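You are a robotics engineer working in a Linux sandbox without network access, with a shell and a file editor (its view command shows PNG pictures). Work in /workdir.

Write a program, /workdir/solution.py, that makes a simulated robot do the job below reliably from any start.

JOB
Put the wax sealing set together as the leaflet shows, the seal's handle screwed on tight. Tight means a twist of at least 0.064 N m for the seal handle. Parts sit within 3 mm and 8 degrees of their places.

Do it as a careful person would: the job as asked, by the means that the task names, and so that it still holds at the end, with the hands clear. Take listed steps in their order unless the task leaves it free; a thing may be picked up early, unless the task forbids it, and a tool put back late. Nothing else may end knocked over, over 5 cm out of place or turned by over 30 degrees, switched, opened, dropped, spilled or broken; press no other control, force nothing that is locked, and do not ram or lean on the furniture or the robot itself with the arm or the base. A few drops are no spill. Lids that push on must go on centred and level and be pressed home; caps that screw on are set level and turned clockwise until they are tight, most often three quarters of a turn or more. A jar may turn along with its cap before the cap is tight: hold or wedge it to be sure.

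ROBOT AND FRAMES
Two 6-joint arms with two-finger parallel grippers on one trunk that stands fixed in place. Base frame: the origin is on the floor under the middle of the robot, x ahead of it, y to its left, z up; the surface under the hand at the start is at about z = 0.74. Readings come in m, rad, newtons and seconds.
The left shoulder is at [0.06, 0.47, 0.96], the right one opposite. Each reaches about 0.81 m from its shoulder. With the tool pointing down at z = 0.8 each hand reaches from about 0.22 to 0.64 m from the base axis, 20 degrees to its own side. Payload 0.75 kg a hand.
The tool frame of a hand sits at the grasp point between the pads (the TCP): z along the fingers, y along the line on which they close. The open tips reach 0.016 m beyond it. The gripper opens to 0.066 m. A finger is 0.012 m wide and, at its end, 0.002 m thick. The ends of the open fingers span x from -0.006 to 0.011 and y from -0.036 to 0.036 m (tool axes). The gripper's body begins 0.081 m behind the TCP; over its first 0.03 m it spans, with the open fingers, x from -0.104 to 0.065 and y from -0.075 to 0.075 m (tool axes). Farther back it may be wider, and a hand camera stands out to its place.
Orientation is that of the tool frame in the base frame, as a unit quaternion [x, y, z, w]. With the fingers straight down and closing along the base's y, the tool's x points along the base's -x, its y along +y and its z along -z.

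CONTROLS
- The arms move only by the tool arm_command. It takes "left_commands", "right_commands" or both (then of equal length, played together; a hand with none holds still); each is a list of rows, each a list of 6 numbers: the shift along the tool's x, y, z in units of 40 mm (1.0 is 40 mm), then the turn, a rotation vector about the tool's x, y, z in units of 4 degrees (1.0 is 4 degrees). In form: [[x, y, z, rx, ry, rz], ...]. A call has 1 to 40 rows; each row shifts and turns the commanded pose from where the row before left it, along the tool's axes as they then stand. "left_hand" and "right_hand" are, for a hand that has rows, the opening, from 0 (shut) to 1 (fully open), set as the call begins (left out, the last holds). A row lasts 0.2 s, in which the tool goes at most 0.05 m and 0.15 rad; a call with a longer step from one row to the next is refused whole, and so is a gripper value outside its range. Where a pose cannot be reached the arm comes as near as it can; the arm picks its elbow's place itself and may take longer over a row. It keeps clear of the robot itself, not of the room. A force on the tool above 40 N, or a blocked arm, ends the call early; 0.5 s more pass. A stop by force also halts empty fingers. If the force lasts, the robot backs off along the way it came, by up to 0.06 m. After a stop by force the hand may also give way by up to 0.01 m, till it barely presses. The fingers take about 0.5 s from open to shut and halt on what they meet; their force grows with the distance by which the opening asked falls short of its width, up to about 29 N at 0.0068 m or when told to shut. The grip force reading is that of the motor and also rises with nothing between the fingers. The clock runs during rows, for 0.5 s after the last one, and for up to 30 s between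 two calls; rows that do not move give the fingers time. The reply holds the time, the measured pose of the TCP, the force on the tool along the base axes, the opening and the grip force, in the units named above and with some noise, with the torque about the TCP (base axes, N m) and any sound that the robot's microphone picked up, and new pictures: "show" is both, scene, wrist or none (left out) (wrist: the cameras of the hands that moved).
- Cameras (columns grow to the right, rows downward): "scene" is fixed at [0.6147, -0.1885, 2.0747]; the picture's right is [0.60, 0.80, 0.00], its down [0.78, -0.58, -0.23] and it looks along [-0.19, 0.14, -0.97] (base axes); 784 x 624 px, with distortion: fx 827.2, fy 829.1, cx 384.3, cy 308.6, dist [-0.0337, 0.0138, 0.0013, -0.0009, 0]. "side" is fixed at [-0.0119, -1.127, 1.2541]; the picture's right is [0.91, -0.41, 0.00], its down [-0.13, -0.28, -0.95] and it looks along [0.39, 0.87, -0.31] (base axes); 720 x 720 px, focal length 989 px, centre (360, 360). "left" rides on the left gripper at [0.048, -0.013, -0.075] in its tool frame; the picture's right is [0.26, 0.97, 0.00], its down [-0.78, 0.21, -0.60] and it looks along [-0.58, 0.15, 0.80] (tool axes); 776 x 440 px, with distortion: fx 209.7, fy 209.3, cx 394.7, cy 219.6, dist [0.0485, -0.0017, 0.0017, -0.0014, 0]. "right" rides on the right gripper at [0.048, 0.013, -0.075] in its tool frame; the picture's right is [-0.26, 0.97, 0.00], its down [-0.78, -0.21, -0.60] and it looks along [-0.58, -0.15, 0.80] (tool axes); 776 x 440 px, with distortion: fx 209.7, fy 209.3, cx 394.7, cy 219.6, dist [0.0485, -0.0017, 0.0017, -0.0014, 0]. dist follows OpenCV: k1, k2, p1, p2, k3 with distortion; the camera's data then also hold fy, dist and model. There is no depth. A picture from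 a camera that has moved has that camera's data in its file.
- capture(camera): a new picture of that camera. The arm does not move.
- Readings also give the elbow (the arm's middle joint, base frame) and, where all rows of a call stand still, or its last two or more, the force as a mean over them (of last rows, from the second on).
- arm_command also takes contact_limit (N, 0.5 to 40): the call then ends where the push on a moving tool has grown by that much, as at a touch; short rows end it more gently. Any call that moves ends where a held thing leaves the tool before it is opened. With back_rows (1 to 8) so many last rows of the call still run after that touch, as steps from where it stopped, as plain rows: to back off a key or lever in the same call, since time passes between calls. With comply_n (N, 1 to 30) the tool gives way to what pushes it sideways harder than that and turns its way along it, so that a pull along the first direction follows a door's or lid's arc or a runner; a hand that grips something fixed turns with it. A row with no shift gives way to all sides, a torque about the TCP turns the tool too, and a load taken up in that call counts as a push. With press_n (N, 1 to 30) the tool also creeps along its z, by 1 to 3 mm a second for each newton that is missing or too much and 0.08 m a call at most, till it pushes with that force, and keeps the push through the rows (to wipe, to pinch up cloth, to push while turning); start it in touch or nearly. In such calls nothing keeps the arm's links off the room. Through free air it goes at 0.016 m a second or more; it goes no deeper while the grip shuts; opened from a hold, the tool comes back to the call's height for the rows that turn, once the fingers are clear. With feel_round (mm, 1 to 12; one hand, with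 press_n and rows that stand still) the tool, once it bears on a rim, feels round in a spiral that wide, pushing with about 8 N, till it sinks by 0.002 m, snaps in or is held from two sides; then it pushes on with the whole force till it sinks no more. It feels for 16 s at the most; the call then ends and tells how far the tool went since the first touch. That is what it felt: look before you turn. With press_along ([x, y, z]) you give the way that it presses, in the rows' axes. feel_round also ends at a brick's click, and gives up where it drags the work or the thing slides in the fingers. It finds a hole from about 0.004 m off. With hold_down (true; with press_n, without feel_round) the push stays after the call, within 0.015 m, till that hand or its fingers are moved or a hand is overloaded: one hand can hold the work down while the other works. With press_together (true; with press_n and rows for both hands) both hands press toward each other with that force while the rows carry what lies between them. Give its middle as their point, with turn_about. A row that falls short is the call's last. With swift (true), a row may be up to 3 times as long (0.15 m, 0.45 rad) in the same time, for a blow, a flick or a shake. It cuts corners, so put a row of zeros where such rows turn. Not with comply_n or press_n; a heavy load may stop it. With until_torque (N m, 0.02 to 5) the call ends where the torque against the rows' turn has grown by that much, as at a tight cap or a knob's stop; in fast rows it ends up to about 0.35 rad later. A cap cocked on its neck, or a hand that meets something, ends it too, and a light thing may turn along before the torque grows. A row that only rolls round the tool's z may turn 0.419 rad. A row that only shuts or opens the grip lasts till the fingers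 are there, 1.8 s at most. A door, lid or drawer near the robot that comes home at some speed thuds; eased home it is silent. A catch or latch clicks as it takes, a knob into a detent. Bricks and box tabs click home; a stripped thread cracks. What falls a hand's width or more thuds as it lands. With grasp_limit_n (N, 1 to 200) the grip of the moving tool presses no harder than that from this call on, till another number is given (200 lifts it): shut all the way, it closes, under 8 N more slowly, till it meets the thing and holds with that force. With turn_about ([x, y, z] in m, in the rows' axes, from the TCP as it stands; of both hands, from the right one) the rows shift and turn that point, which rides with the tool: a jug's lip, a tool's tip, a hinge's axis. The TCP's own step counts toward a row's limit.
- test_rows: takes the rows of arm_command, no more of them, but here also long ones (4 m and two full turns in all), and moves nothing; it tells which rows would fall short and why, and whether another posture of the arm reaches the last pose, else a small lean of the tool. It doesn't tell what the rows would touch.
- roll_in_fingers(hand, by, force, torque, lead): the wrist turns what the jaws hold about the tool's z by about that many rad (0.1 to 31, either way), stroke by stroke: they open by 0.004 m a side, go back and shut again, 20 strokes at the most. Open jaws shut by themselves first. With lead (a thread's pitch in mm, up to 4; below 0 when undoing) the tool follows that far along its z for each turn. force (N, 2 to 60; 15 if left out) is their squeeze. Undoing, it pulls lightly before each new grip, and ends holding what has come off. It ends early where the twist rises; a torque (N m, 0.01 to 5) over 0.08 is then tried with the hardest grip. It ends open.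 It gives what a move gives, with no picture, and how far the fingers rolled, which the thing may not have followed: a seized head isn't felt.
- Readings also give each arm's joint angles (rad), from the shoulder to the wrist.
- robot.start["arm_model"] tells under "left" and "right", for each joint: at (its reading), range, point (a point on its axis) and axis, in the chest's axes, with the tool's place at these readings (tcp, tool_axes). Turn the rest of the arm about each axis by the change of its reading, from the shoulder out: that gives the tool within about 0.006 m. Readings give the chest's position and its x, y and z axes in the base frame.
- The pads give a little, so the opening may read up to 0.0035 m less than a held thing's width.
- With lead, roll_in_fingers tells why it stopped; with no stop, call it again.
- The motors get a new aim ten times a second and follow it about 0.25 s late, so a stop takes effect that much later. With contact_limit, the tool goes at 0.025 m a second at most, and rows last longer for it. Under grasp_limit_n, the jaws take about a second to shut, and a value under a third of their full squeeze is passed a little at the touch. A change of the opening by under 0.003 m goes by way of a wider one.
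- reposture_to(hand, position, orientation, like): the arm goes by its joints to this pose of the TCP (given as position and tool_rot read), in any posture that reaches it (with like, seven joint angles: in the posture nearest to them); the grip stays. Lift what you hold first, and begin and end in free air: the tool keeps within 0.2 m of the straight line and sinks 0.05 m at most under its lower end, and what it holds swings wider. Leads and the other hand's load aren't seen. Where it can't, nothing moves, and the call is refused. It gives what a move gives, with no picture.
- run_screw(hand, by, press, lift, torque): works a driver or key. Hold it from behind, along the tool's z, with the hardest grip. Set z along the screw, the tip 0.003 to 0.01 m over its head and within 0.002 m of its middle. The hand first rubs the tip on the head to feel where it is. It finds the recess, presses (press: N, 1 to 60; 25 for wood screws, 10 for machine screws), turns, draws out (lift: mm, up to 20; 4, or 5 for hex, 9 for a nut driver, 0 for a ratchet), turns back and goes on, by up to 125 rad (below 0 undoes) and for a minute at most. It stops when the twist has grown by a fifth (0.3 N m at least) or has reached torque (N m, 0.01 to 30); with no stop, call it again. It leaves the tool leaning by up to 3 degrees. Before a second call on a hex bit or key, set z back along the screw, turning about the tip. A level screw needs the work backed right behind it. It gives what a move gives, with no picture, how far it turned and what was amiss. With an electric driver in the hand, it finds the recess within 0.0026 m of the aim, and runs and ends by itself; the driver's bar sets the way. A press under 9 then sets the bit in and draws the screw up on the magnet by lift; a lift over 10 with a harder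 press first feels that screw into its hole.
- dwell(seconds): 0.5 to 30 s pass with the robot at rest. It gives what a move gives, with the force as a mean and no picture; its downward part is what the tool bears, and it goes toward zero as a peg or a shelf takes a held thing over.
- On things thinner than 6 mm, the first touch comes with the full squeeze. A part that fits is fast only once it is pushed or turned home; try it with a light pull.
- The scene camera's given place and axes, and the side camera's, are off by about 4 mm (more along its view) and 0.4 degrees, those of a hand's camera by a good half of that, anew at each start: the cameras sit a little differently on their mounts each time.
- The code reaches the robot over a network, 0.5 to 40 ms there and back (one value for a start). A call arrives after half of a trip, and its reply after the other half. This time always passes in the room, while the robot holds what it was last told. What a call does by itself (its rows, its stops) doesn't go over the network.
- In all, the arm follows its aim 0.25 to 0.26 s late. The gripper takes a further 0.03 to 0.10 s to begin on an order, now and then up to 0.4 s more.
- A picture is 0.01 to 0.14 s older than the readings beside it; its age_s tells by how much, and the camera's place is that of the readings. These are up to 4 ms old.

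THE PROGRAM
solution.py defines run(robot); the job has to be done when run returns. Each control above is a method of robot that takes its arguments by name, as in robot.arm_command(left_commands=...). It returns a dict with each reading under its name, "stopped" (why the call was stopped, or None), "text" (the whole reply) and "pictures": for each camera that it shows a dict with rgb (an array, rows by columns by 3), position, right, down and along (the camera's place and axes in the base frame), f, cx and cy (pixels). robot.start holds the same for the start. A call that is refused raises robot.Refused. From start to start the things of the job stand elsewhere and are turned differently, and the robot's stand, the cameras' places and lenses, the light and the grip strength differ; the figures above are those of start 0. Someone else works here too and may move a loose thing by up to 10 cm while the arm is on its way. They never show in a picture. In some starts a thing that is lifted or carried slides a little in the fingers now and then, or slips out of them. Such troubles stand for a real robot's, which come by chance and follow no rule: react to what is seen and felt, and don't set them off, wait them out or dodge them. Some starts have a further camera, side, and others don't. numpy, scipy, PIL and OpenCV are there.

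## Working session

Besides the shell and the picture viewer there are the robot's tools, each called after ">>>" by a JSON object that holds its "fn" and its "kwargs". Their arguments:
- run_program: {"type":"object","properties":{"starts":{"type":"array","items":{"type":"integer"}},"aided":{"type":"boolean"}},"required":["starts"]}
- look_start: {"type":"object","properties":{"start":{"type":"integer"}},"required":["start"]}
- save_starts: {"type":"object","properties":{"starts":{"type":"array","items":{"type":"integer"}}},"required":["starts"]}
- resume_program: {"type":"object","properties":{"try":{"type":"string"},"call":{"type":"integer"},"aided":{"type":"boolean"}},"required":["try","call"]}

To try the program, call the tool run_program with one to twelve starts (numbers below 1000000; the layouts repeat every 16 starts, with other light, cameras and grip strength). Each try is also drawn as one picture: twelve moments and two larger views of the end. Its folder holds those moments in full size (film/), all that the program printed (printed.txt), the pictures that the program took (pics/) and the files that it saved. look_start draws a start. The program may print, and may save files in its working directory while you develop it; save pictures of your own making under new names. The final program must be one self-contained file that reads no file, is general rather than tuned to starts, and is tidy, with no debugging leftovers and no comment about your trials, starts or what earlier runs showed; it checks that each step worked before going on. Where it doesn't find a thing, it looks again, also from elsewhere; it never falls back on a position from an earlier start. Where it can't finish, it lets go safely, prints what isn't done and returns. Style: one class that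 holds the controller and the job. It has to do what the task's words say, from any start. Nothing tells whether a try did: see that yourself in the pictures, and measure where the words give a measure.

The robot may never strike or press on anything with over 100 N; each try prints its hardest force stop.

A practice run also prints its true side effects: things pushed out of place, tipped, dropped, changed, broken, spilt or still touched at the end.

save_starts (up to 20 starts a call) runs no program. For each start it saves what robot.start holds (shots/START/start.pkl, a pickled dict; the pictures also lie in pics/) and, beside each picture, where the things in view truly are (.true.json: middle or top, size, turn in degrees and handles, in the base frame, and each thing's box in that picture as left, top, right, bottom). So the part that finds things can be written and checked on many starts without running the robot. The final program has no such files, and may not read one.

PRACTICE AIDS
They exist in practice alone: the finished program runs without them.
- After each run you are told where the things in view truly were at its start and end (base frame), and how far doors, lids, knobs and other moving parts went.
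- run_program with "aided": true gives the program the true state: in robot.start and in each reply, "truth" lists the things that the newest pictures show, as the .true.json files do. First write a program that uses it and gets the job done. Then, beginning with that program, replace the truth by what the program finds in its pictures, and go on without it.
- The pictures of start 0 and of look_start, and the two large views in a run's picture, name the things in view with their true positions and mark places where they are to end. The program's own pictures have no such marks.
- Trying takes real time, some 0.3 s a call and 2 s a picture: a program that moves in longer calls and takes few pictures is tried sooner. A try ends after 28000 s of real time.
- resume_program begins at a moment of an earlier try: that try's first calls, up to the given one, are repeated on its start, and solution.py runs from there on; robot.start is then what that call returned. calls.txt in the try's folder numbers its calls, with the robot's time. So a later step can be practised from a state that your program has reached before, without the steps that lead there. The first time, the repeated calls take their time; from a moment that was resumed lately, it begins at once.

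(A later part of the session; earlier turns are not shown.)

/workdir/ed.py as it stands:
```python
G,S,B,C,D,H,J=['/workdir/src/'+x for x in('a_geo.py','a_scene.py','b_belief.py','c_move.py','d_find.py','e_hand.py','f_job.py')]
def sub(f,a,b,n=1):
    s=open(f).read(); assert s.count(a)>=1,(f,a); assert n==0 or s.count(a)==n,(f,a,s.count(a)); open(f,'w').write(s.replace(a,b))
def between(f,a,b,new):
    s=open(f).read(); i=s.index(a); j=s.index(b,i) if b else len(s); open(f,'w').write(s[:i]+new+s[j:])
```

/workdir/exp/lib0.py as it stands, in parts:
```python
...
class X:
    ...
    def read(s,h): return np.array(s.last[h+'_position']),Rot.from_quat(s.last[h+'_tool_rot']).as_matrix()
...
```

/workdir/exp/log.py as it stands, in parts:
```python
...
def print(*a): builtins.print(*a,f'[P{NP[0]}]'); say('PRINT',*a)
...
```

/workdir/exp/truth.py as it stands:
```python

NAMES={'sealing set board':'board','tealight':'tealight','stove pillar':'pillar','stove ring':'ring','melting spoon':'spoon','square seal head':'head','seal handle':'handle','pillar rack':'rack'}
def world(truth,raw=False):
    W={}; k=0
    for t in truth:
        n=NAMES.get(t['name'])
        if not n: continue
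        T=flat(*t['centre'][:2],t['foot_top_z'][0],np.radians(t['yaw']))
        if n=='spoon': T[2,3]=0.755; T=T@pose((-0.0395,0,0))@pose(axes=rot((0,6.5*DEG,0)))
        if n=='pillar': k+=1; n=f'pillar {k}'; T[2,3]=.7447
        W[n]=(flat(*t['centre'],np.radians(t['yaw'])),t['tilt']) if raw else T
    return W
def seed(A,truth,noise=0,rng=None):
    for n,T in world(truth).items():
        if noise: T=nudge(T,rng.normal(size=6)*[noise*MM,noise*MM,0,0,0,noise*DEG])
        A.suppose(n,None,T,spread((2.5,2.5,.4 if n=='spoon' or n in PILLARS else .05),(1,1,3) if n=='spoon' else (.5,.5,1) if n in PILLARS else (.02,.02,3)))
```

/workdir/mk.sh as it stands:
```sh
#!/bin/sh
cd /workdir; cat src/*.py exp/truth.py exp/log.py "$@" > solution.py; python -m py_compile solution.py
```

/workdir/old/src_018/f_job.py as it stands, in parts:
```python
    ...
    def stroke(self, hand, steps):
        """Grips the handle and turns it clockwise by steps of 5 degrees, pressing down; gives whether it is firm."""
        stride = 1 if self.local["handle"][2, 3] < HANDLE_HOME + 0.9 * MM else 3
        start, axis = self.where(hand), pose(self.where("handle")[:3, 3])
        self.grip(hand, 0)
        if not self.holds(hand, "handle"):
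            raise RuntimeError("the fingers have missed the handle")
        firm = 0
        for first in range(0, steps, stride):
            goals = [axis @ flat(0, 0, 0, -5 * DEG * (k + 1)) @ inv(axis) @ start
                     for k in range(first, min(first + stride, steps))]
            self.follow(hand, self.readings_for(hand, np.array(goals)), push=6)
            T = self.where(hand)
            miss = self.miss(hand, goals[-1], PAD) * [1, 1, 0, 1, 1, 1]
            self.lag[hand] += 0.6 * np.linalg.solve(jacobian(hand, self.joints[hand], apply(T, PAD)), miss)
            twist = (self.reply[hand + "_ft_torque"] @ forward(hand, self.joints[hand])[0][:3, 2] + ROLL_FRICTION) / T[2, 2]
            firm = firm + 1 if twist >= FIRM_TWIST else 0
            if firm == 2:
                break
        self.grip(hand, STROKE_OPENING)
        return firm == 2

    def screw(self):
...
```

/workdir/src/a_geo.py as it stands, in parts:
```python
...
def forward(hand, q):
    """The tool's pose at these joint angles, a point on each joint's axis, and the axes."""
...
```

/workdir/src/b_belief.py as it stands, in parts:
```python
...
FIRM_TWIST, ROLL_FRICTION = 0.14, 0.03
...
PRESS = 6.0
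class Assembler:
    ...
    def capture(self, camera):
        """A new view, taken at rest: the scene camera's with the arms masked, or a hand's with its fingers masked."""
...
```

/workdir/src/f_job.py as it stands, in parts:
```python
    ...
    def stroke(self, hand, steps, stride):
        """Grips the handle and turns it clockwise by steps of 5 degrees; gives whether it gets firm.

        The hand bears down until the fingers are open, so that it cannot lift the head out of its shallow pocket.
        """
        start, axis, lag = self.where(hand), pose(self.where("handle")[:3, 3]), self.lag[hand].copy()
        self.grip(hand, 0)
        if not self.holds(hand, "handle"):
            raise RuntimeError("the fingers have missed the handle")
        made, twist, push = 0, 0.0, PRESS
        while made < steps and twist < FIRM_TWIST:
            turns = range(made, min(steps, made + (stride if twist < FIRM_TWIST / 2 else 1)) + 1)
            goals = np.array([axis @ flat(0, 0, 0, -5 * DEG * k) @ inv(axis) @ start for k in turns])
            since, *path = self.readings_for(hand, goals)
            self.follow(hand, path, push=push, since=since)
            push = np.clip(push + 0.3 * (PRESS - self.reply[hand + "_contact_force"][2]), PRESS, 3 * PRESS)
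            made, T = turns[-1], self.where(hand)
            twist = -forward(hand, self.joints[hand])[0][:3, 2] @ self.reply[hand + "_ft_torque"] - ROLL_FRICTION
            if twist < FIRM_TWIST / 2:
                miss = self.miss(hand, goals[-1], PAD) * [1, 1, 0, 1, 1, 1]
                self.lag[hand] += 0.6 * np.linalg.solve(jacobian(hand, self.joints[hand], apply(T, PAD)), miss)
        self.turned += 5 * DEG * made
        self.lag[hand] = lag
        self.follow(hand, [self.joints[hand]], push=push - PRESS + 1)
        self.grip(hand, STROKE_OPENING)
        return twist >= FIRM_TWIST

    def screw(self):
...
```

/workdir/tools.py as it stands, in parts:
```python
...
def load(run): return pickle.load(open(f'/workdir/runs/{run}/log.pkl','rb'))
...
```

```bash
cd /workdir; python brief.py 039; for s in 206 222; do echo == $s; tac runs/039_start$s/log.txt | awk '{print} />stroke/{n++} n==4{exit}' | tac | grep -E '^ *(s |>stroke|<stroke|handle on)' | cut -c1-150; done
```

```text
039_206  S tea@63l30. pil1@123l35. pil2@175l20. pil3@220l30. rin@274r40. spo@337r25. hea@384r20. han@431l0_T. han@485r25. screw@562r35x21:--------------FF I END 939
039_222  S tea@64l30. pil1@121l35. pil2@168l20. pil3@212l30. rin@264r40 !where it should be: ring! S rin@306r35. spo@357r25. hea@405r25 ! is now the measured one! S hea@445r90_T. hea@491r55. hea@543r30. han@583l20_T. han@640r20. screw@706r35x21:--------------FF I END 1074
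== 206
 >stroke right 20 2  #673 t826/711
  s [ 1.4  1.1  0.6  0.6  0.3 -1. ] Fz 2.2 Tz 5 w 0.0224
  s [ 1.6  1.5  0.3  0.4  0.2 -0.5] Fz 2.4 Tz 15 w 0.0224
  s [ 1.4  1.7  0.4  0.2 -0.2 -0. ] Fz 3.5 Tz 41 w 0.0224
  s [ 0.9  1.5  0.3 -0.4 -0.5 -0. ] Fz 3.6 Tz 2 w 0.0224
  s [-0.3 -0.1  1.1 -0.3 -0.2  0.4] Fz 13.3 Tz -2 w 0.0224
  s [-0.2  0.5  1.  -0.7  0.  -0.1] Fz 9.4 Tz -47 w 0.0224
  s [-0.5  0.3  0.7 -0.4  0.1  0.4] Fz 8.3 Tz -38 w 0.0224
  s [-0.8  0.2  0.4 -0.4 -0.2  0.1] Fz 8.5 Tz -14 w 0.0224
  s [-0.7  0.   0.5 -0.3 -0.1 -0. ] Fz 7.6 Tz -14 w 0.0224
  s [-0.7 -0.1  0.6 -0.2  0.1  0.2] Fz 8.6 Tz -41 w 0.0224
  s [-0.1 -0.3 -0.2  0.2 -0.1 -0. ] Fz 4.5 Tz -12 w 0.0224
 <stroke False
    handle on board [53.  -0.3 22.4] ax[-1.9 -0. ] yaw70.1 board [565.4  -7.8 740.3] ax[-0.1  0.1] yaw-94.8
 >stroke right 20 2  #690 t848/741
  s [ 0.8  1.2  0.   0.9  0.3 -1.1] Fz 0.5 Tz 26 w 0.0225
  s [ 0.8  1.4 -0.1  0.6  0.2 -0.7] Fz 2.6 Tz 25 w 0.0225
  s [ 0.7  2.2 -0.3  0.   0.  -0.3] Fz 1.5 Tz -37 w 0.0225
  s [ 0.1  1.6 -0.1 -0.4 -0.2  0.1] Fz 3.5 Tz -18 w 0.0225
  s [-0.5  0.5  1.1 -0.3 -0.3  0.2] Fz 11.9 Tz -17 w 0.0224
  s [ 0.4  0.6  1.  -0.5 -0.2  0.3] Fz 10.3 Tz -86 w 0.0225
  s [-0.5  0.6  0.9 -0.7 -0.2  0.4] Fz 9.1 Tz -7 w 0.0224
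  s [-0.2  0.2  0.7 -0.6  0.   0.4] Fz 8.5 Tz -19 w 0.0224
  s [-0.6 -0.4  0.7 -0.  -0.1  0.2] Fz 7.4 Tz -3 w 0.0224
  s [-0.5 -0.5  0.5 -0.2  0.3 -0.1] Fz 7.6 Tz -66 w 0.0224
  s [-0.4 -0.1 -0.2  0.2 -0.2 -0.1] Fz 2.8 Tz -6 w 0.0224
 <stroke False
    handle on board [52.9 -0.4 22.1] ax[-1.8 -0. ] yaw70.2 board [565.4  -7.8 740.3] ax[-0.1  0.1] yaw-95.0
 >stroke right 20 2  #706 t869/768
  s [ 0.7  1.  -0.1  1.   0.8 -1.2] Fz -0.9 Tz -48 w 0.0227
  s [ 0.7  2.1  0.   0.2  0.2 -0.5] Fz 1.6 Tz -9 w 0.0227
  s [ 0.2  1.6  0.   0.2 -0.3 -0.1] Fz 3.7 Tz 11 w 0.0227
  s [ 0.1  2.  -0.2 -0.5 -0.3  0.2] Fz 3.3 Tz -44 w 0.0227
  s [-0.3  0.7  0.5 -0.3 -0.4  0.4] Fz 12.7 Tz -83 w 0.0226
  s [-0.7  1.   1.3 -0.5 -0.2  0.4] Fz 9.9 Tz -36 w 0.0226
  s [-0.4  0.7  1.6 -0.3 -0.  -0.1] Fz 8.8 Tz -98 w 0.0225
  s [-0.7  0.6  1.7 -0.1 -0.1  0. ] Fz 8.2 Tz -129 w 0.0223
  s [-1.1  0.3  1.5 -0.4 -0.3 -0. ] Fz 6.6 Tz -166 w 0.0223
  s [-1.5  0.2  1.8 -0.2 -0.1 -0. ] Fz 7.2 Tz -237 w 0.0223
  s [-0.5  0.1  0.   0.2 -0.1 -0.3] Fz 6.9 Tz -52 w 0.0223
 <stroke True
    handle on board [53.7  0.2 22.9] ax[-0.5  0.3] yaw70.0 board [565.3  -7.7 740.3] ax[-0.1  0.1] yaw-94.8
 >stroke right 8 1  #724 t889/793
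  s [ 0.7 -0.5  0.3  0.2 -0.1 -0.6] Fz -1.8 Tz -80 w 0.0226
  s [ 1.5  0.5  0.1  0.2 -0.2 -0.5] Fz 0.3 Tz -36 w 0.0227
  s [ 0.8  0.1  1.6 -0.  -0.2  0.1] Fz 12.8 Tz -32 w 0.0226
  s [ 0.6  0.2  2.1 -0.5 -0.2  0. ] Fz 10.4 Tz -80 w 0.0226
  s [-0.1 -0.1  2.7 -0.1  0.2 -0.1] Fz 8.1 Tz -104 w 0.0221
  s [-0.4 -0.2  3.  -0.2  0.3 -0.4] Fz 6.2 Tz -194 w 0.0222
  s [-0.  -0.1  0.   0.1  0.  -0.1] Fz 4.6 Tz -149 w 0.0222
 <stroke True
    handle on board [52.1 -0.  23.5] ax[-0.3  0. ] yaw69.8 board [565.3  -9.7 740.3] ax[-0.1  0.1] yaw-95.0
    handle on board [53.2 -0.6 23.7] ax[ 0. -0.] yaw70.1 board [565.4  -9.5 740.3] ax[-0.1  0.1] yaw-95.0
== 222
 >stroke right 20 2  #772 t968/816
  s [-0.2  1.5  0.4  0.5  0.5 -1.2] Fz 2.0 Tz -41 w 0.023
  s [-0.8  1.7  0.1  0.5  0.2 -0.5] Fz 2.9 Tz 19 w 0.023
  s [-0.8  2.1  0.  -0.1  0.1  0.2] Fz 3.4 Tz -50 w 0.023
  s [-0.9  1.9 -0.  -0.1 -0.4  0.4] Fz 2.4 Tz -48 w 0.023
  s [-0.9  1.7  0.3 -0.5 -0.4  0.5] Fz 12.9 Tz -13 w 0.023
  s [-0.1  1.6  0.3 -0.5 -0.2  0.4] Fz 9.5 Tz -77 w 0.023
  s [-0.4  0.9  0.1 -0.2 -0.1  0.4] Fz 7.7 Tz -35 w 0.023
  s [-0.5  0.8  0.2 -0.5 -0.1  0.1] Fz 9.6 Tz -80 w 0.023
  s [-0.7  0.6 -0.1 -0.4 -0.1  0.2] Fz 7.9 Tz -78 w 0.023
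  s [-0.3  0.2 -0.2 -0.2 -0.1  0.1] Fz 7.0 Tz -79 w 0.023
  s [-0.2  0.3 -0.1  0.  -0.1  0.3] Fz 4.7 Tz -9 w 0.023
 <stroke False
    handle on board [52.8 -0.3 22.4] ax[-2.2  0.1] yaw94.8 board [565.   -6.6 740.2] ax[-0.1  0.1] yaw-94.9
 >stroke right 20 2  #788 t989/842
  s [ 0.3  0.6 -0.   1.   0.5 -1.1] Fz 2.2 Tz 59 w 0.0224
  s [-0.3  1.5 -0.3  0.5  0.2 -0.5] Fz 1.5 Tz 2 w 0.0224
  s [-0.5  1.7 -0.1  0.1  0.2 -0.4] Fz 2.3 Tz -21 w 0.0225
  s [-0.7  2.5 -0.4 -0.4 -0.3  0.4] Fz 4.2 Tz -66 w 0.0225
  s [-0.7  1.7 -0.  -0.2 -0.4  0.5] Fz 11.7 Tz -27 w 0.0225
  s [-0.4  1.4 -0.4 -0.6 -0.3  0.4] Fz 9.4 Tz -47 w 0.0225
  s [-0.7  1.2 -0.2 -0.4 -0.   0.3] Fz 10.2 Tz -3 w 0.0225
  s [-0.8  0.9 -0.1 -0.2 -0.1  0.2] Fz 8.0 Tz -89 w 0.0225
  s [-0.3  0.4 -0.5 -0.4  0.1  0.3] Fz 9.1 Tz -41 w 0.0225
  s [-0.6  0.2 -0.6 -0.1 -0.2  0.1] Fz 8.8 Tz -101 w 0.0225
  s [-0.2  0.2 -0.1  0.1 -0.   0.1] Fz 4.5 Tz 15 w 0.0225
 <stroke False
    handle on board [52.8 -0.4 22.1] ax[-2.1  0.1] yaw94.8 board [564.8  -6.6 740.2] ax[-0.1  0.1] yaw-95.0
 >stroke right 20 2  #804 t1010/867
  s [-0.4  1.5 -0.3  0.9  0.8 -1.2] Fz 1.7 Tz -42 w 0.0225
  s [-1.   1.8 -0.3  0.4  0.1 -0.3] Fz 2.0 Tz -27 w 0.0225
  s [-0.4  1.7 -0.3  0.1 -0.1 -0.1] Fz 3.5 Tz -92 w 0.0223
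  s [-0.4  1.8 -0.5 -0.4 -0.3 -0.3] Fz 3.2 Tz -123 w 0.0223
  s [ 0.2  1.8 -0.5 -0.1 -0.3  0.1] Fz 3.8 Tz -151 w 0.0223
  s [-0.5  1.4 -0.4 -0.6 -0.4 -0. ] Fz 12.6 Tz -169 w 0.0223
  s [-0.8  1.6 -0.  -0.8 -0.1  0.2] Fz 10.1 Tz -199 w 0.0225
  s [ 0.1  0.1 -0.1  0.2  0.1  0.1] Fz 5.9 Tz -84 w 0.0223
 <stroke True
    handle on board [53.7  0.1 22.9] ax[-0.5  0.4] yaw94.6 board [564.9  -6.3 740.2] ax[-0.1  0.1] yaw-94.8
 >stroke right 8 1  #820 t1026/886
  s [-0.1  0.4  0.4  0.4 -0.  -0.7] Fz 1.1 Tz -77 w 0.0227
  s [ 0.4  1.2  0.4  0.1 -0.1  0. ] Fz 1.6 Tz -56 w 0.0226
  s [ 0.1  1.1  0.9  0.1 -0.1  0.1] Fz 4.2 Tz -42 w 0.0226
  s [ 0.5  1.2  1.3  0.1 -0.   0. ] Fz 10.5 Tz -138 w 0.0223
  s [ 0.8  1.3  1.5  0.   0.  -0.3] Fz 9.4 Tz -189 w 0.0225
  s [-0.3 -0.3 -0.1  0.1  0.  -0.1] Fz 4.9 Tz -79 w 0.0225
 <stroke True
    handle on board [53.9 -0.  23.2] ax[-0.4  0.3] yaw94.6 board [564.9  -6.  740.2] ax[-0.1  0.1] yaw-94.9
    handle on board [54.   0.1 23.1] ax[-0.1 -0.2] yaw94.6 board [565.   -6.4 740.2] ax[-0.1  0.1] yaw-95.0
```

```bash
cd /workdir; python - <<'E'
import cv2,numpy as np
ims=[]
for n in (787,804,822,839,854,889):
    im=cv2.imread(f'runs/038_start206/pics/{n}_right.png')[::-1,::-1][270:430,300:480]
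    im=cv2.resize(im,None,fx=3,fy=3,interpolation=cv2.INTER_CUBIC); im=np.uint8(255*(im/255.)**.65); cv2.putText(im,str(n),(5,20),0,.7,(0,255,255),2); ims.append(im)
cv2.imwrite('v/b.png',np.vstack([np.hstack(ims[i:i+3]) for i in (0,3)]))
E
sed -n 750,816p runs/038_start206/calls.txt | tr '\n' ';'
python - <<'E'
import glob,re
# all last strokes: peak readings after the first firm one
for f in sorted(glob.glob('/workdir/runs/03[0-9]*/log.txt')):
    S=[];cur=None
    for l in open(f):
        s=l.strip()
        if s.startswith('>stroke'): cur=[]
        elif s.startswith('s [') and cur is not None: cur.append(-int(re.search(r'Tz (-?\d+)',s)[1])*1)
        elif s.startswith('<stroke'): S.append((cur[:-1],'True' in s)); cur=None
    k=[i for i,(c,t) in enumerate(S) if t and i>len(S)-6]
    if k and (len(S)-k[0]>2): print(f.split('/')[3],[(c,t) for c,t in S[k[0]:]])
E
```

```text
750 929.8 s arm_command;751 934.5 s arm_command;752 935.5 s dwell;753 935.5 s capture;754 937.3 s arm_command;755 938.4 s arm_command;756 939.7 s arm_command;757 940.8 s arm_command;758 942.0 s arm_command;759 943.1 s arm_command;760 944.2 s arm_command;761 945.4 s arm_command;762 946.5 s arm_command;763 947.6 s arm_command;764 948.3 s arm_command;765 949.0 s arm_command;766 949.8 s arm_command;767 951.3 s arm_command;768 955.8 s arm_command;769 956.8 s dwell;770 956.9 s capture;771 958.7 s arm_command;772 959.8 s arm_command;773 960.9 s arm_command;774 961.6 s arm_command;775 962.3 s arm_command;776 963.5 s arm_command;777 964.3 s arm_command;778 965.0 s arm_command;779 966.2 s arm_command;780 967.1 s arm_command;781 968.2 s arm_command;782 968.9 s arm_command;783 969.6 s arm_command;784 971.1 s arm_command;785 973.9 s arm_command;786 974.9 s dwell;787 974.9 s capture;788 975.9 s arm_command;789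 977.4 s arm_command;790 978.1 s arm_command;791 978.8 s arm_command;792 979.7 s arm_command;793 980.5 s arm_command;794 981.3 s arm_command;795 982.0 s arm_command;796 982.7 s arm_command;797 983.4 s arm_command;798 984.1 s arm_command;799 985.7 s arm_command;800 989.4 s arm_command;801 990.4 s dwell;802 990.4 s capture;803 991.4 s arm_command;804 992.1 s arm_command;805 993.7 s arm_command;806 994.8 s arm_command;807 995.9 s arm_command;808 996.7 s arm_command;809 997.4 s arm_command;810 998.6 s arm_command;811 999.3 s arm_command;812 1000.0 s arm_command;813 1001.1 s arm_command;814 1002.2 s arm_command;815 1003.0 s reposture_to;816 1004.3 s arm_command;030_start84 [([1, 9, 6, 3, 39, 28, 57, 52, 87, 71, 90, 113, 139, 101, 116], True), ([11, -10, -25, 16, 16, 27, 49], False), ([-3, -11, 7, -5, -38, 16, 99, 64, 42, -2, 108, 77, 50, 84, 163], True), ([-25, 76, 74, 117], True)]
030_start87 [([10, -25, -17, -29, -11, 31, 51, 29, 83, 3, 13, 77], True), ([-11, 43, -31, 3, 39, 37, 8], False), ([-35, 25, -25, 6, -29, 27, 7, 10, 58, 125, 165, 133, 105], True), ([108, 126], True)]
```

View /workdir/v/b.png

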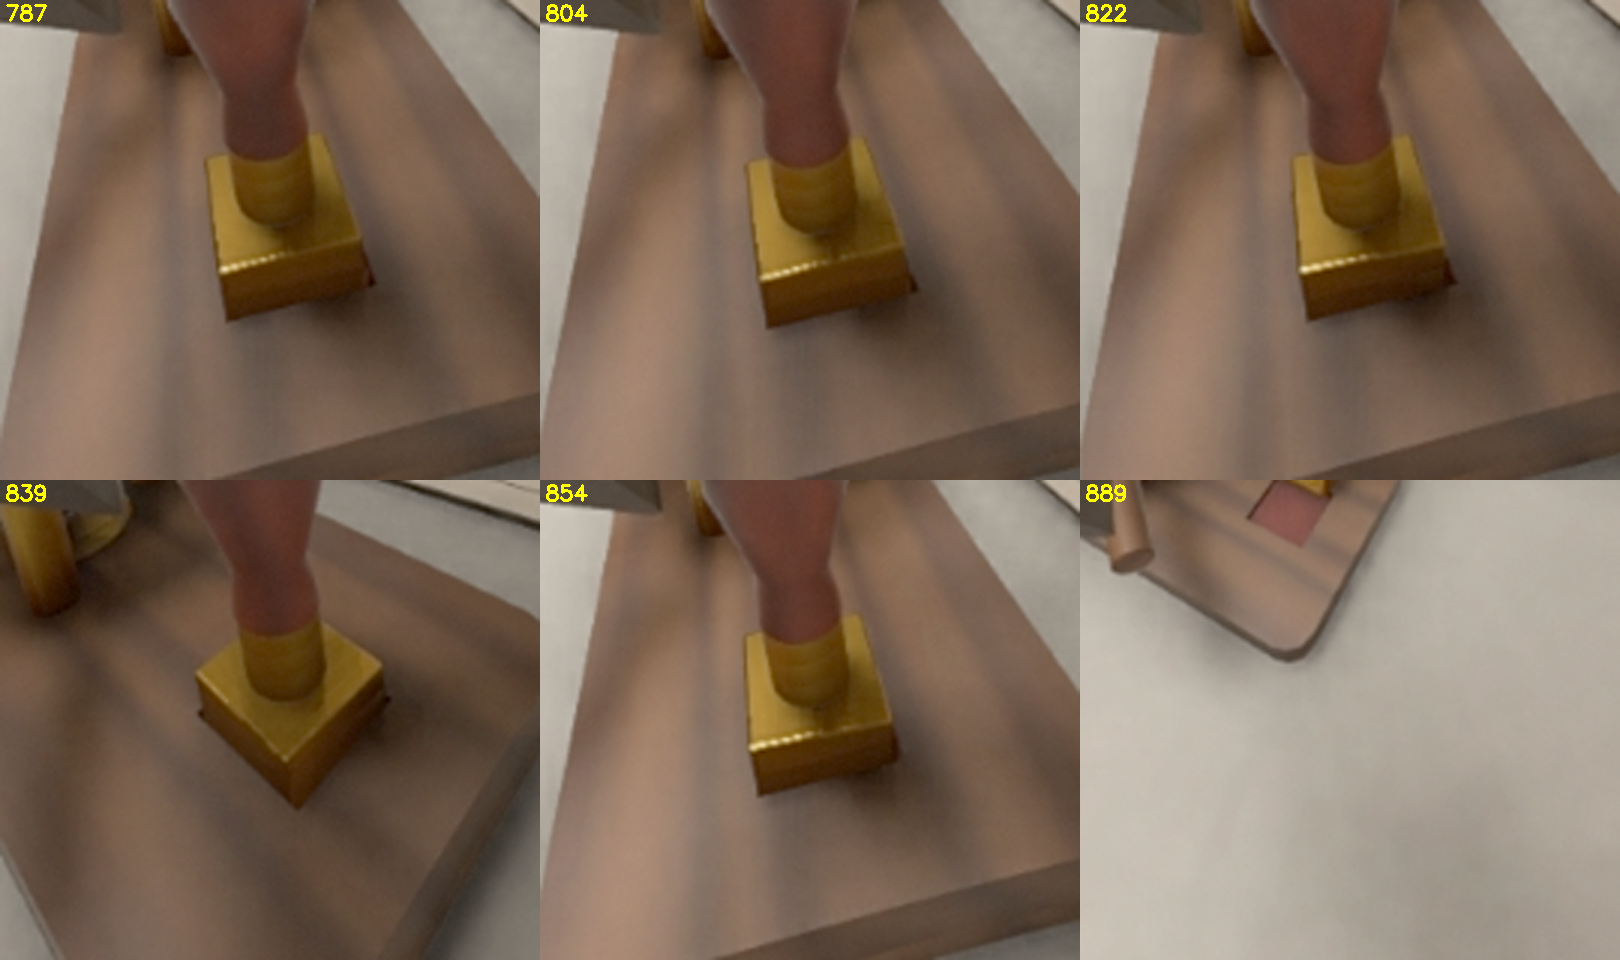

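```bash
cd /workdir; cat > solution.py <<'E'
def run(robot):
    print(robot.start["text"])
    r=robot.capture(camera="right")
    print([(t['name'],t['centre'],t['tilt'],t['yaw']) for t in r.get('truth',[]) if 'seal' in t['name']])
E
python - <<'E'
import json
for n in (822,839,854): print(json.load(open(f'/workdir/runs/038_start206/pics/{n}_right.json'))['position'])
E
```

```text
[0.5482, -0.1467, 0.8601]
[0.502, -0.1217, 0.8583]
[0.5492, -0.148, 0.8615]
```

>>> {"fn": "resume_program", "kwargs": {"try": "038_start206", "call": 814, "aided": true}}

```text
start 206: the program ran to its end; ended at 1002 s after 1 calls; force stops 0; side effects: none; picture: runs/040_start206/film.png
truly, at the start (base frame, m): sealing set board middle [0.568, -0.005, 0.747], turned -94.0 degrees; tealight middle [0.593, 0.194, 0.747], turned -37.0 degrees; stove pillar middle [0.449, 0.151, 0.773], turned -88.0 degrees; stove pillar middle [0.451, 0.105, 0.773], turned -88.0 degrees; stove pillar middle [0.452, 0.059, 0.773], turned -88.0 degrees; stove ring middle [0.552, -0.214, 0.745], turned 89.0 degrees; melting spoon middle [0.448, -0.135, 0.748], turned -73.0 degrees; square seal head middle [0.371, -0.073, 0.75], turned -51.0 degrees; seal handle middle [0.4, 0.248, 0.773], turned 70.0 degrees; letter-m type block middle [0.476, 0.33, 0.752], turned -87.0 degrees; pillar rack middle [0.451, 0.082, 0.746], turned -88.0 degrees; letter-t type block middle [0.461, 0.41, 0.752], turned -85.0 degrees; letter-u type block middle [0.561, 0.335, 0.752], turned -94.0 degrees; letter-w type block middle [0.426, 0.483, 0.752], turned -86.0 degrees; locking wedge middle [0.411, 0.55, 0.75], turned -10.0 degrees; letter-v type block middle [0.481, 0.545, 0.752], turned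 -95.0 degrees
truly, at the end (base frame, m): sealing set board middle [0.568, -0.005, 0.747], turned -95.0 degrees; tealight middle [0.571, 0.031, 0.759], turned -42.0 degrees; stove pillar middle [0.554, 0.005, 0.775], turned -50.0 degrees; stove pillar middle [0.559, 0.059, 0.775], turned -67.0 degrees; stove pillar middle [0.603, 0.028, 0.775], turned -35.0 degrees; stove ring middle [0.572, 0.031, 0.801], turned -155.0 degrees; melting spoon middle [0.546, 0.0, 0.805], turned -133.0 degrees; square seal head middle [0.584, -0.06, 0.767], turned 175.0 degrees; seal handle middle [0.619, -0.063, 0.759], turned 99.0 degrees; pillar rack middle [0.451, 0.082, 0.746], turned -89.0 degrees; sealing set leaflet middle [0.745, -0.025, 0.873], turned -90.0 degrees; letter-w type block middle [0.426, 0.483, 0.752], turned -86.0 degrees; locking wedge middle [0.411, 0.55, 0.75], turned -10.0 degrees; letter-t type block middle [0.461, 0.41, 0.752], turned -85.0 degrees; letter-v type block middle [0.481, 0.545, 0.752], turned -95.0 degrees; letter-m type block middle [0.476, 0.33, 0.752], turned -87.0 degrees
time: 1002.2
left_position: [0.2635, 0.465, 0.9947]
left_tool_rot: [-0.026, 0.999, 0.005, 0.027]
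left_contact_force: [-0.2, -0.1, -0.1]
left_ft_torque: [-0.01, 0.01, -0.03]
left_grip_width: 0.0363
left_grasp_force: 0.1
left_joint angles: [0.038, -0.536, 0.0, 2.288, -0.014, 1.337, 0.094]
left_elbow: [-0.0417, 0.474, 1.2482]
right_position: [0.5512, -0.0659, 0.7987]
right_tool_rot: [-0.146, 0.947, 0.093, 0.269]
right_contact_force: [4.8, 5.1, -0.2]
right_ft_torque: [-0.22, 0.12, -0.05]
right_grip_width: 0.0002
right_grasp_force: 16.6
right_joint angles: [0.73, 0.862, 0.0, 1.211, -0.267, 0.52, 0.616]
right_elbow: [0.2588, -0.2953, 1.1085]
right joints allow a turn about the tool's z of: [2.443, -3.665]
chest position: [-0.0002, 0.0001, 0.9601]
chest axes: [[1.0, 0.0, 0.0], [0.0, 1.0, 0.0], [0.0, 0.0, 1.0]]
stopped in row 1 (right hand): the held thing left the tool; the commanded pose is now the measured one
[('sealing set board', [0.568, -0.005, 0.747], 0, -95.0), ('square seal head', [0.584, -0.06, 0.767], 102, 175.0), ('seal handle', [0.619, -0.063, 0.759], 102, 99.0), ('sealing set leaflet', [0.745, -0.025, 0.873], 0, -90.0)]
```

```bash
cd /workdir; cat > solution.py <<'E'
import numpy as np
from scipy.spatial.transform import Rotation
def run(robot):
    def show(r,tag):
        R=Rotation.from_quat(r['right_tool_rot']).as_matrix()
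        print(tag,r['right_position'],'F',r['right_contact_force'],'T',r['right_ft_torque'],'roll %.0f'%(1e3*R[:,2]@r['right_ft_torque']),'w',r['right_grip_width'],r['right_grasp_force'],r['stopped']); return R
    def pic():
        r=robot.capture(camera="right")
        print([(t['name'],t['centre'],t['tilt'],t['yaw']) for t in r.get('truth',[]) if 'seal h' in t['name']])
    R=show(robot.start,'start'); pic()
    for k in range(3): show(robot.dwell(seconds=.5),'dwell.5')
    for k in range(3): show(robot.dwell(seconds=2),'dwell2')
    for k in range(8):
        R=show(robot.arm_command(right_commands=[[0,0,0,*(-R[2]*.75)]],turn_about=[0,0,.008]),'turn')
        show(robot.dwell(seconds=1),'  dwell')
        if k%4==3: pic()
E
```

```text
(no output)
```

>>> {"fn": "resume_program", "kwargs": {"try": "038_start206", "call": 797, "aided": true}}

```text
start 206: the program ran to its end; ended at 1012 s after 25 calls; force stops 0; side effects: wax handle is still touched; picture: runs/041_start206/film.png
truly, at the start (base frame, m): sealing set board middle [0.568, -0.005, 0.747], turned -94.0 degrees; tealight middle [0.593, 0.194, 0.747], turned -37.0 degrees; stove pillar middle [0.449, 0.151, 0.773], turned -88.0 degrees; stove pillar middle [0.451, 0.105, 0.773], turned -88.0 degrees; stove pillar middle [0.452, 0.059, 0.773], turned -88.0 degrees; stove ring middle [0.552, -0.214, 0.745], turned 89.0 degrees; melting spoon middle [0.448, -0.135, 0.748], turned -73.0 degrees; square seal head middle [0.371, -0.073, 0.75], turned -51.0 degrees; seal handle middle [0.4, 0.248, 0.773], turned 70.0 degrees; letter-m type block middle [0.476, 0.33, 0.752], turned -87.0 degrees; pillar rack middle [0.451, 0.082, 0.746], turned -88.0 degrees; letter-t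 type block middle [0.461, 0.41, 0.752], turned -85.0 degrees; letter-u type block middle [0.561, 0.335, 0.752], turned -94.0 degrees; letter-w type block middle [0.426, 0.483, 0.752], turned -86.0 degrees; locking wedge middle [0.411, 0.55, 0.75], turned -10.0 degrees; letter-v type block middle [0.481, 0.545, 0.752], turned -95.0 degrees
truly, at the end (base frame, m): sealing set board middle [0.568, -0.005, 0.747], turned -95.0 degrees; tealight middle [0.571, 0.031, 0.759], turned -42.0 degrees; stove pillar middle [0.554, 0.005, 0.775], turned -50.0 degrees; stove pillar middle [0.559, 0.059, 0.775], turned -67.0 degrees; stove pillar middle [0.603, 0.028, 0.775], turned -35.0 degrees; stove ring middle [0.573, 0.031, 0.801], turned -155.0 degrees; melting spoon middle [0.547, 0.0, 0.805], turned -133.0 degrees; square seal head middle [0.564, -0.059, 0.761], turned -8.0 degrees; seal handle middle [0.564, -0.059, 0.797], turned 32.0 degrees; sealing set leaflet middle [0.745, -0.025, 0.873], turned -90.0 degrees; pillar rack middle [0.451, 0.082, 0.746], turned -89.0 degrees; letter-w type block middle [0.426, 0.483, 0.752], turned -86.0 degrees; locking wedge middle [0.411, 0.55, 0.75], turned -10.0 degrees; letter-t type block middle [0.461, 0.41, 0.752], turned -85.0 degrees; letter-v type block middle [0.481, 0.545, 0.752], turned -95.0 degrees; letter-m type block middle [0.476, 0.33, 0.752], turned -87.0 degrees
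well.5 [0.5565, -0.0624, 0.8172] F [-10.5, -10.6, 7.2] T [0.11, -0.13, 0.23] roll -153 w 0.0224 22.2 None
dwell.5 [0.5566, -0.0623, 0.8172] F [-8.2, -10.0, 7.6] T [0.1, -0.08, 0.22] roll -141 w 0.0224 21.7 None
dwell.5 [0.5566, -0.0623, 0.8172] F [-8.9, -8.8, 7.6] T [0.09, -0.12, 0.17] roll -112 w 0.0224 22.5 None
dwell2 [0.5568, -0.0622, 0.8172] F [-8.2, -7.5, 7.7] T [0.05, -0.07, 0.2] roll -150 w 0.0224 21.9 None
dwell2 [0.5572, -0.0621, 0.8172] F [-6.7, -6.5, 7.7] T [0.03, -0.09, 0.18] roll -148 w 0.0224 21.9 None
dwell2 [0.5573, -0.062, 0.8172] F [-6.1, -5.3, 7.6] T [0.03, -0.02, 0.12] roll -86 w 0.0224 22.0 None
turn [0.5567, -0.0619, 0.8167] F [-10.0, -9.8, 7.0] T [0.17, -0.13, 0.27] roll -149 w 0.0223 21.7 None
  dwell [0.5564, -0.0619, 0.8165] F [-8.4, -9.6, 5.6] T [0.12, -0.13, 0.31] roll -209 w 0.0223 22.4 None
turn [0.5559, -0.0613, 0.8162] F [-11.7, -12.1, 7.1] T [0.17, -0.08, 0.32] roll -180 w 0.0224 22.2 None
  dwell [0.5561, -0.0612, 0.8162] F [-10.5, -10.5, 6.7] T [0.14, -0.03, 0.28] roll -158 w 0.0224 21.9 None
turn [0.5558, -0.0613, 0.8157] F [-10.2, -10.3, 5.5] T [0.11, -0.1, 0.27] roll -171 w 0.0224 22.6 None
  dwell [0.5559, -0.0613, 0.8157] F [-9.5, -10.1, 6.3] T [0.14, -0.09, 0.28] roll -162 w 0.0224 22.1 None
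turn [0.5562, -0.0612, 0.815] F [-10.6, -10.7, 6.9] T [0.08, -0.18, 0.28] roll -197 w 0.0227 21.9 None
  dwell [0.5563, -0.0611, 0.815] F [-4.0, -4.4, 6.4] T [0.02, -0.07, 0.2] roll -158 w 0.0227 21.3 None
[('square seal head', [0.564, -0.059, 0.761], 1, -8.0), ('seal handle', [0.564, -0.059, 0.797], 1, 32.0)]
turn [0.5553, -0.0606, 0.8142] F [-10.3, -10.5, 5.1] T [0.19, -0.09, 0.21] roll -69 w 0.0227 21.9 None
  dwell [0.5553, -0.0605, 0.8141] F [-9.0, -9.8, 6.3] T [0.11, -0.08, 0.2] roll -105 w 0.0227 21.9 None
turn [0.5556, -0.0604, 0.8137] F [-11.2, -10.8, 6.4] T [0.04, -0.12, 0.18] roll -127 w 0.0224 22.2 None
  dwell [0.5557, -0.0604, 0.8137] F [-10.3, -11.6, 6.0] T [0.08, -0.12, 0.17] roll -96 w 0.0224 22.3 None
turn [0.5551, -0.0602, 0.8133] F [-10.9, -11.8, 6.3] T [0.08, -0.04, 0.05] roll 4 w 0.0223 22.4 None
  dwell [0.5552, -0.0601, 0.8132] F [-10.5, -10.8, 5.7] T [0.12, -0.05, 0.11] roll -22 w 0.0223 22.1 None
turn [0.555, -0.06, 0.8129] F [-10.0, -11.8, 4.4] T [0.17, -0.11, 0.19] roll -56 w 0.0223 21.4 None
  dwell [0.5551, -0.06, 0.8129] F [-10.0, -11.1, 4.7] T [0.18, -0.11, 0.25] roll -100 w 0.0223 21.7 None
[('square seal head', [0.564, -0.059, 0.761], 1, -8.0), ('seal handle', [0.564, -0.059, 0.797], 1, 32.0)]
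```

```bash
cd /workdir; cat > t60.py <<'E'
import glob,re,pickle,numpy as np,os
np.set_printoptions(precision=0,suppress=True,linewidth=200)
R=[]
for f in sorted(glob.glob('/workdir/runs/0[234][0-9]*/log.txt')):
    if int(f.split('/')[3][:3])<26: continue
    S=[];cur=None;lean=None;txt=open(f).read()
    if 'handle is tight' not in txt: continue
    for l in txt.split('\n'):
        s=l.strip()
        if s.startswith('<plan_strokes'): lean=s[14]+str(180-int(s.split('/')[-1].split(',')[0]))
        if s.startswith('>stroke'): cur=[]
        elif s.startswith('s [') and cur is not None: cur.append(-int(re.search(r'Tz (-?\d+)',s)[1])*1)
        elif s.startswith('<stroke'): S.append((cur,'True' in s)); cur=None
    if len(S)<6: continue
    relax=S[-1][0][-1]<170 or (len(S[-1][0])>1 and S[-1][0][-2]>=170)
    if relax: S=[(c[:-1],t) for c,t in S]
    g=0
    if os.path.exists(p:=f.replace('log.txt','log.pkl')):
        g=np.percentile([r[4][r[1]+'_grasp_force'] for r in pickle.load(open(p,'rb'))[-150:]],70)
    R.append((f.split('/')[3],lean,g,S))
def rm(c,n): return max([np.mean(c[i:i+n]) for i in range(len(c)-n+1)] or [0])
if __name__=='__main__':
  for n,lean,g,S in sorted(R,key=lambda r:r[2])[:30]:
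    free=[c for c,t in S[:-3]]; a=np.concatenate(free)
    print(n,lean,'g%.0f'%g,'free %.0f±%.0f'%(a.mean(),a.std()),'m3 %.0f m4 %.0f'%(max(rm(c,3) for c in free),max(rm(c,4) for c in free)),S[-2][0][-8:],S[-1][0])
  free=[c for r in R for c,t in r[3][:-4]]
  print(len(R),len(free),'grip',np.percentile([r[2] for r in R],[0,10,50,90,100]))
  for n in (1,2,3,4): print(n,np.percentile([rm(c,n) for c in free],[50,90,98,99.5,100]))
E
python t60.py
```

```text
028_start70 r0 g20 free 29±26 m3 53 m4 49 [1, 22, 26, 46, 74, 131, 151, 202] [105, 66, 142, 81, 203]
030_start89 l0 g20 free 35±22 m3 67 m4 64 [144, 124, 185] [80, 100, 198]
033_start152 r0 g21 free 35±29 m3 76 m4 71 [145, 105, 245] [240]
039_start222 r35 g21 free 34±34 m3 79 m4 76 [42, 27, 92, 123, 151, 169, 199] [77, 56, 42, 138, 189]
031_start108 l40 g22 free 28±33 m3 76 m4 68 [66, 145, 125, 97, 136, 180] [-2, 78, 190]
030_start110 r35 g22 free 13±36 m3 95 m4 94 [2, 37, 76, 113, 126, 83, 150, 245] [125, 68, 87, 16, 175]
035_start177 r20 g22 free 24±34 m3 86 m4 76 [46, 35, 118, 125, 135, 142, 78, 254] [223]
039_start206 r35 g22 free 26±34 m3 65 m4 63 [-11, 44, 83, 36, 98, 129, 166, 237] [80, 36, 32, 80, 104, 194]
030_start84 r25 g24 free 42±45 m3 145 m4 144 [42, -2, 108, 77, 50, 84, 163, 230] [-25, 76, 74, 117, 214]
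031_start121 l0 g24 free 41±22 m3 75 m4 72 [231] [111, 212]
032_start130 r20 g24 free 20±35 m3 100 m4 97 [-9, 51, 68, 107, 122, 192] [196]
033_start146 r25 g24 free 18±38 m3 139 m4 109 [42, 61, 57, 157, 142, 43, 144, 214] [162, 189]
027_start61 r40 g25 free -4±39 m3 56 m4 48 [98, 120, 215] [243]
032_start142 r35 g25 free 27±38 m3 81 m4 69 [26, -5, 48, 80, 63, 260] [142, 103, 10, 128, 204]
026_start48 r30 g25 free 17±40 m3 103 m4 83 [69, 114, 263] [125, 152, 86, 261]
027_start69 r0 g25 free 41±22 m3 70 m4 66 [151, 115, 126, 296] [216]
035_start183 r25 g25 free -12±29 m3 36 m4 24 [126, 79, 173] [97, 215]
027_start60 l40 g26 free 7±36 m3 73 m4 58 [5, 179] [98, 115, 145, 214]
030_start92 l40 g26 free 20±45 m3 111 m4 105 [-6, 25, 13, 71, 75, 89, 122, 172] [68, 73, 158, 170]
030_start85 r0 g26 free 41±25 m3 74 m4 69 [165, 185] [130, 120, 73, 107, 366]
030_start90 l15 g26 free 10±27 m3 59 m4 45 [-55, 4, -19, 9, -8, 76, 96, 255] [142, 212]
028_start93 r40 g27 free 18±46 m3 73 m4 68 [76, 219] [145, 98, 58, 95, 183]
027_start63 r0 g27 free 31±20 m3 57 m4 54 [18, 30, 29, 106, 131, 164, 154, 187] [35, 204]
028_start63 r0 g27 free 30±23 m3 65 m4 56 [322] [199]
032_start127 r0 g27 free 29±20 m3 59 m4 54 [182] [114, 231]
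026_start44 l40 g28 free 36±53 m3 159 m4 162 [-40, -79, -4, 79, 245] [53, 38, 96, 166, 270]
031_start105 l0 g29 free 35±22 m3 62 m4 64 [362] [189]
027_start64 r30 g30 free -20±35 m3 37 m4 36 [25, 88, 215] [233]
026_start50 r25 g30 free 32±46 m3 145 m4 127 [52, 50, 57, 47, 108, 85, 168, 293] [215]
027_start67 r10 g30 free -5±24 m3 27 m4 30 [127, 354] [124, 114, 209]
83 750 grip [20. 24. 32. 33. 33.]
1 [ 74. 122. 159. 199. 203.]
2 [ 58. 100. 132. 150. 176.]
3 [ 50.  88. 117. 136. 174.]
4 [ 45.  80. 112. 127. 162.]
```

```bash
cd /workdir; python - <<'E'
from ed import *
sub(J,'''        The hand bears down until the fingers are open, so that it cannot lift the head out of its shallow pocket.
''','''        It is firm at a high twist, or at half of that over four steps, as when weak fingers slip round it.
        The hand bears down until the fingers are open, so that it cannot lift the head out of its shallow pocket.
''')
sub(J,'''        made, twist, push = 0, 0.0, PRESS
        while made < steps and twist < FIRM_TWIST:
            turns = range(made, min(steps, made + (stride if twist < FIRM_TWIST / 2 else 1)) + 1)
''','''        made, twists, firm, push = 0, [0.0] * 4, False, PRESS
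        while made < steps and not firm:
            turns = range(made, min(steps, made + (stride if twists[-1] < FIRM_TWIST / 2 else 1)) + 1)
''')
sub(J,'''            twist = -forward(hand, self.joints[hand])[0][:3, 2] @ self.reply[hand + "_ft_torque"] - ROLL_FRICTION
            if twist < FIRM_TWIST / 2:
''','''            twists.append(-forward(hand, self.joints[hand])[0][:3, 2] @ self.reply[hand + "_ft_torque"] - ROLL_FRICTION)
            firm = twists[-1] >= FIRM_TWIST or np.mean(twists[-4:]) >= FIRM_TWIST / 2
            if twists[-1] < FIRM_TWIST / 2:
''')
sub(J,'        return twist >= FIRM_TWIST\n','        return firm\n')
E
./mk.sh
```

```text
(no output)
```

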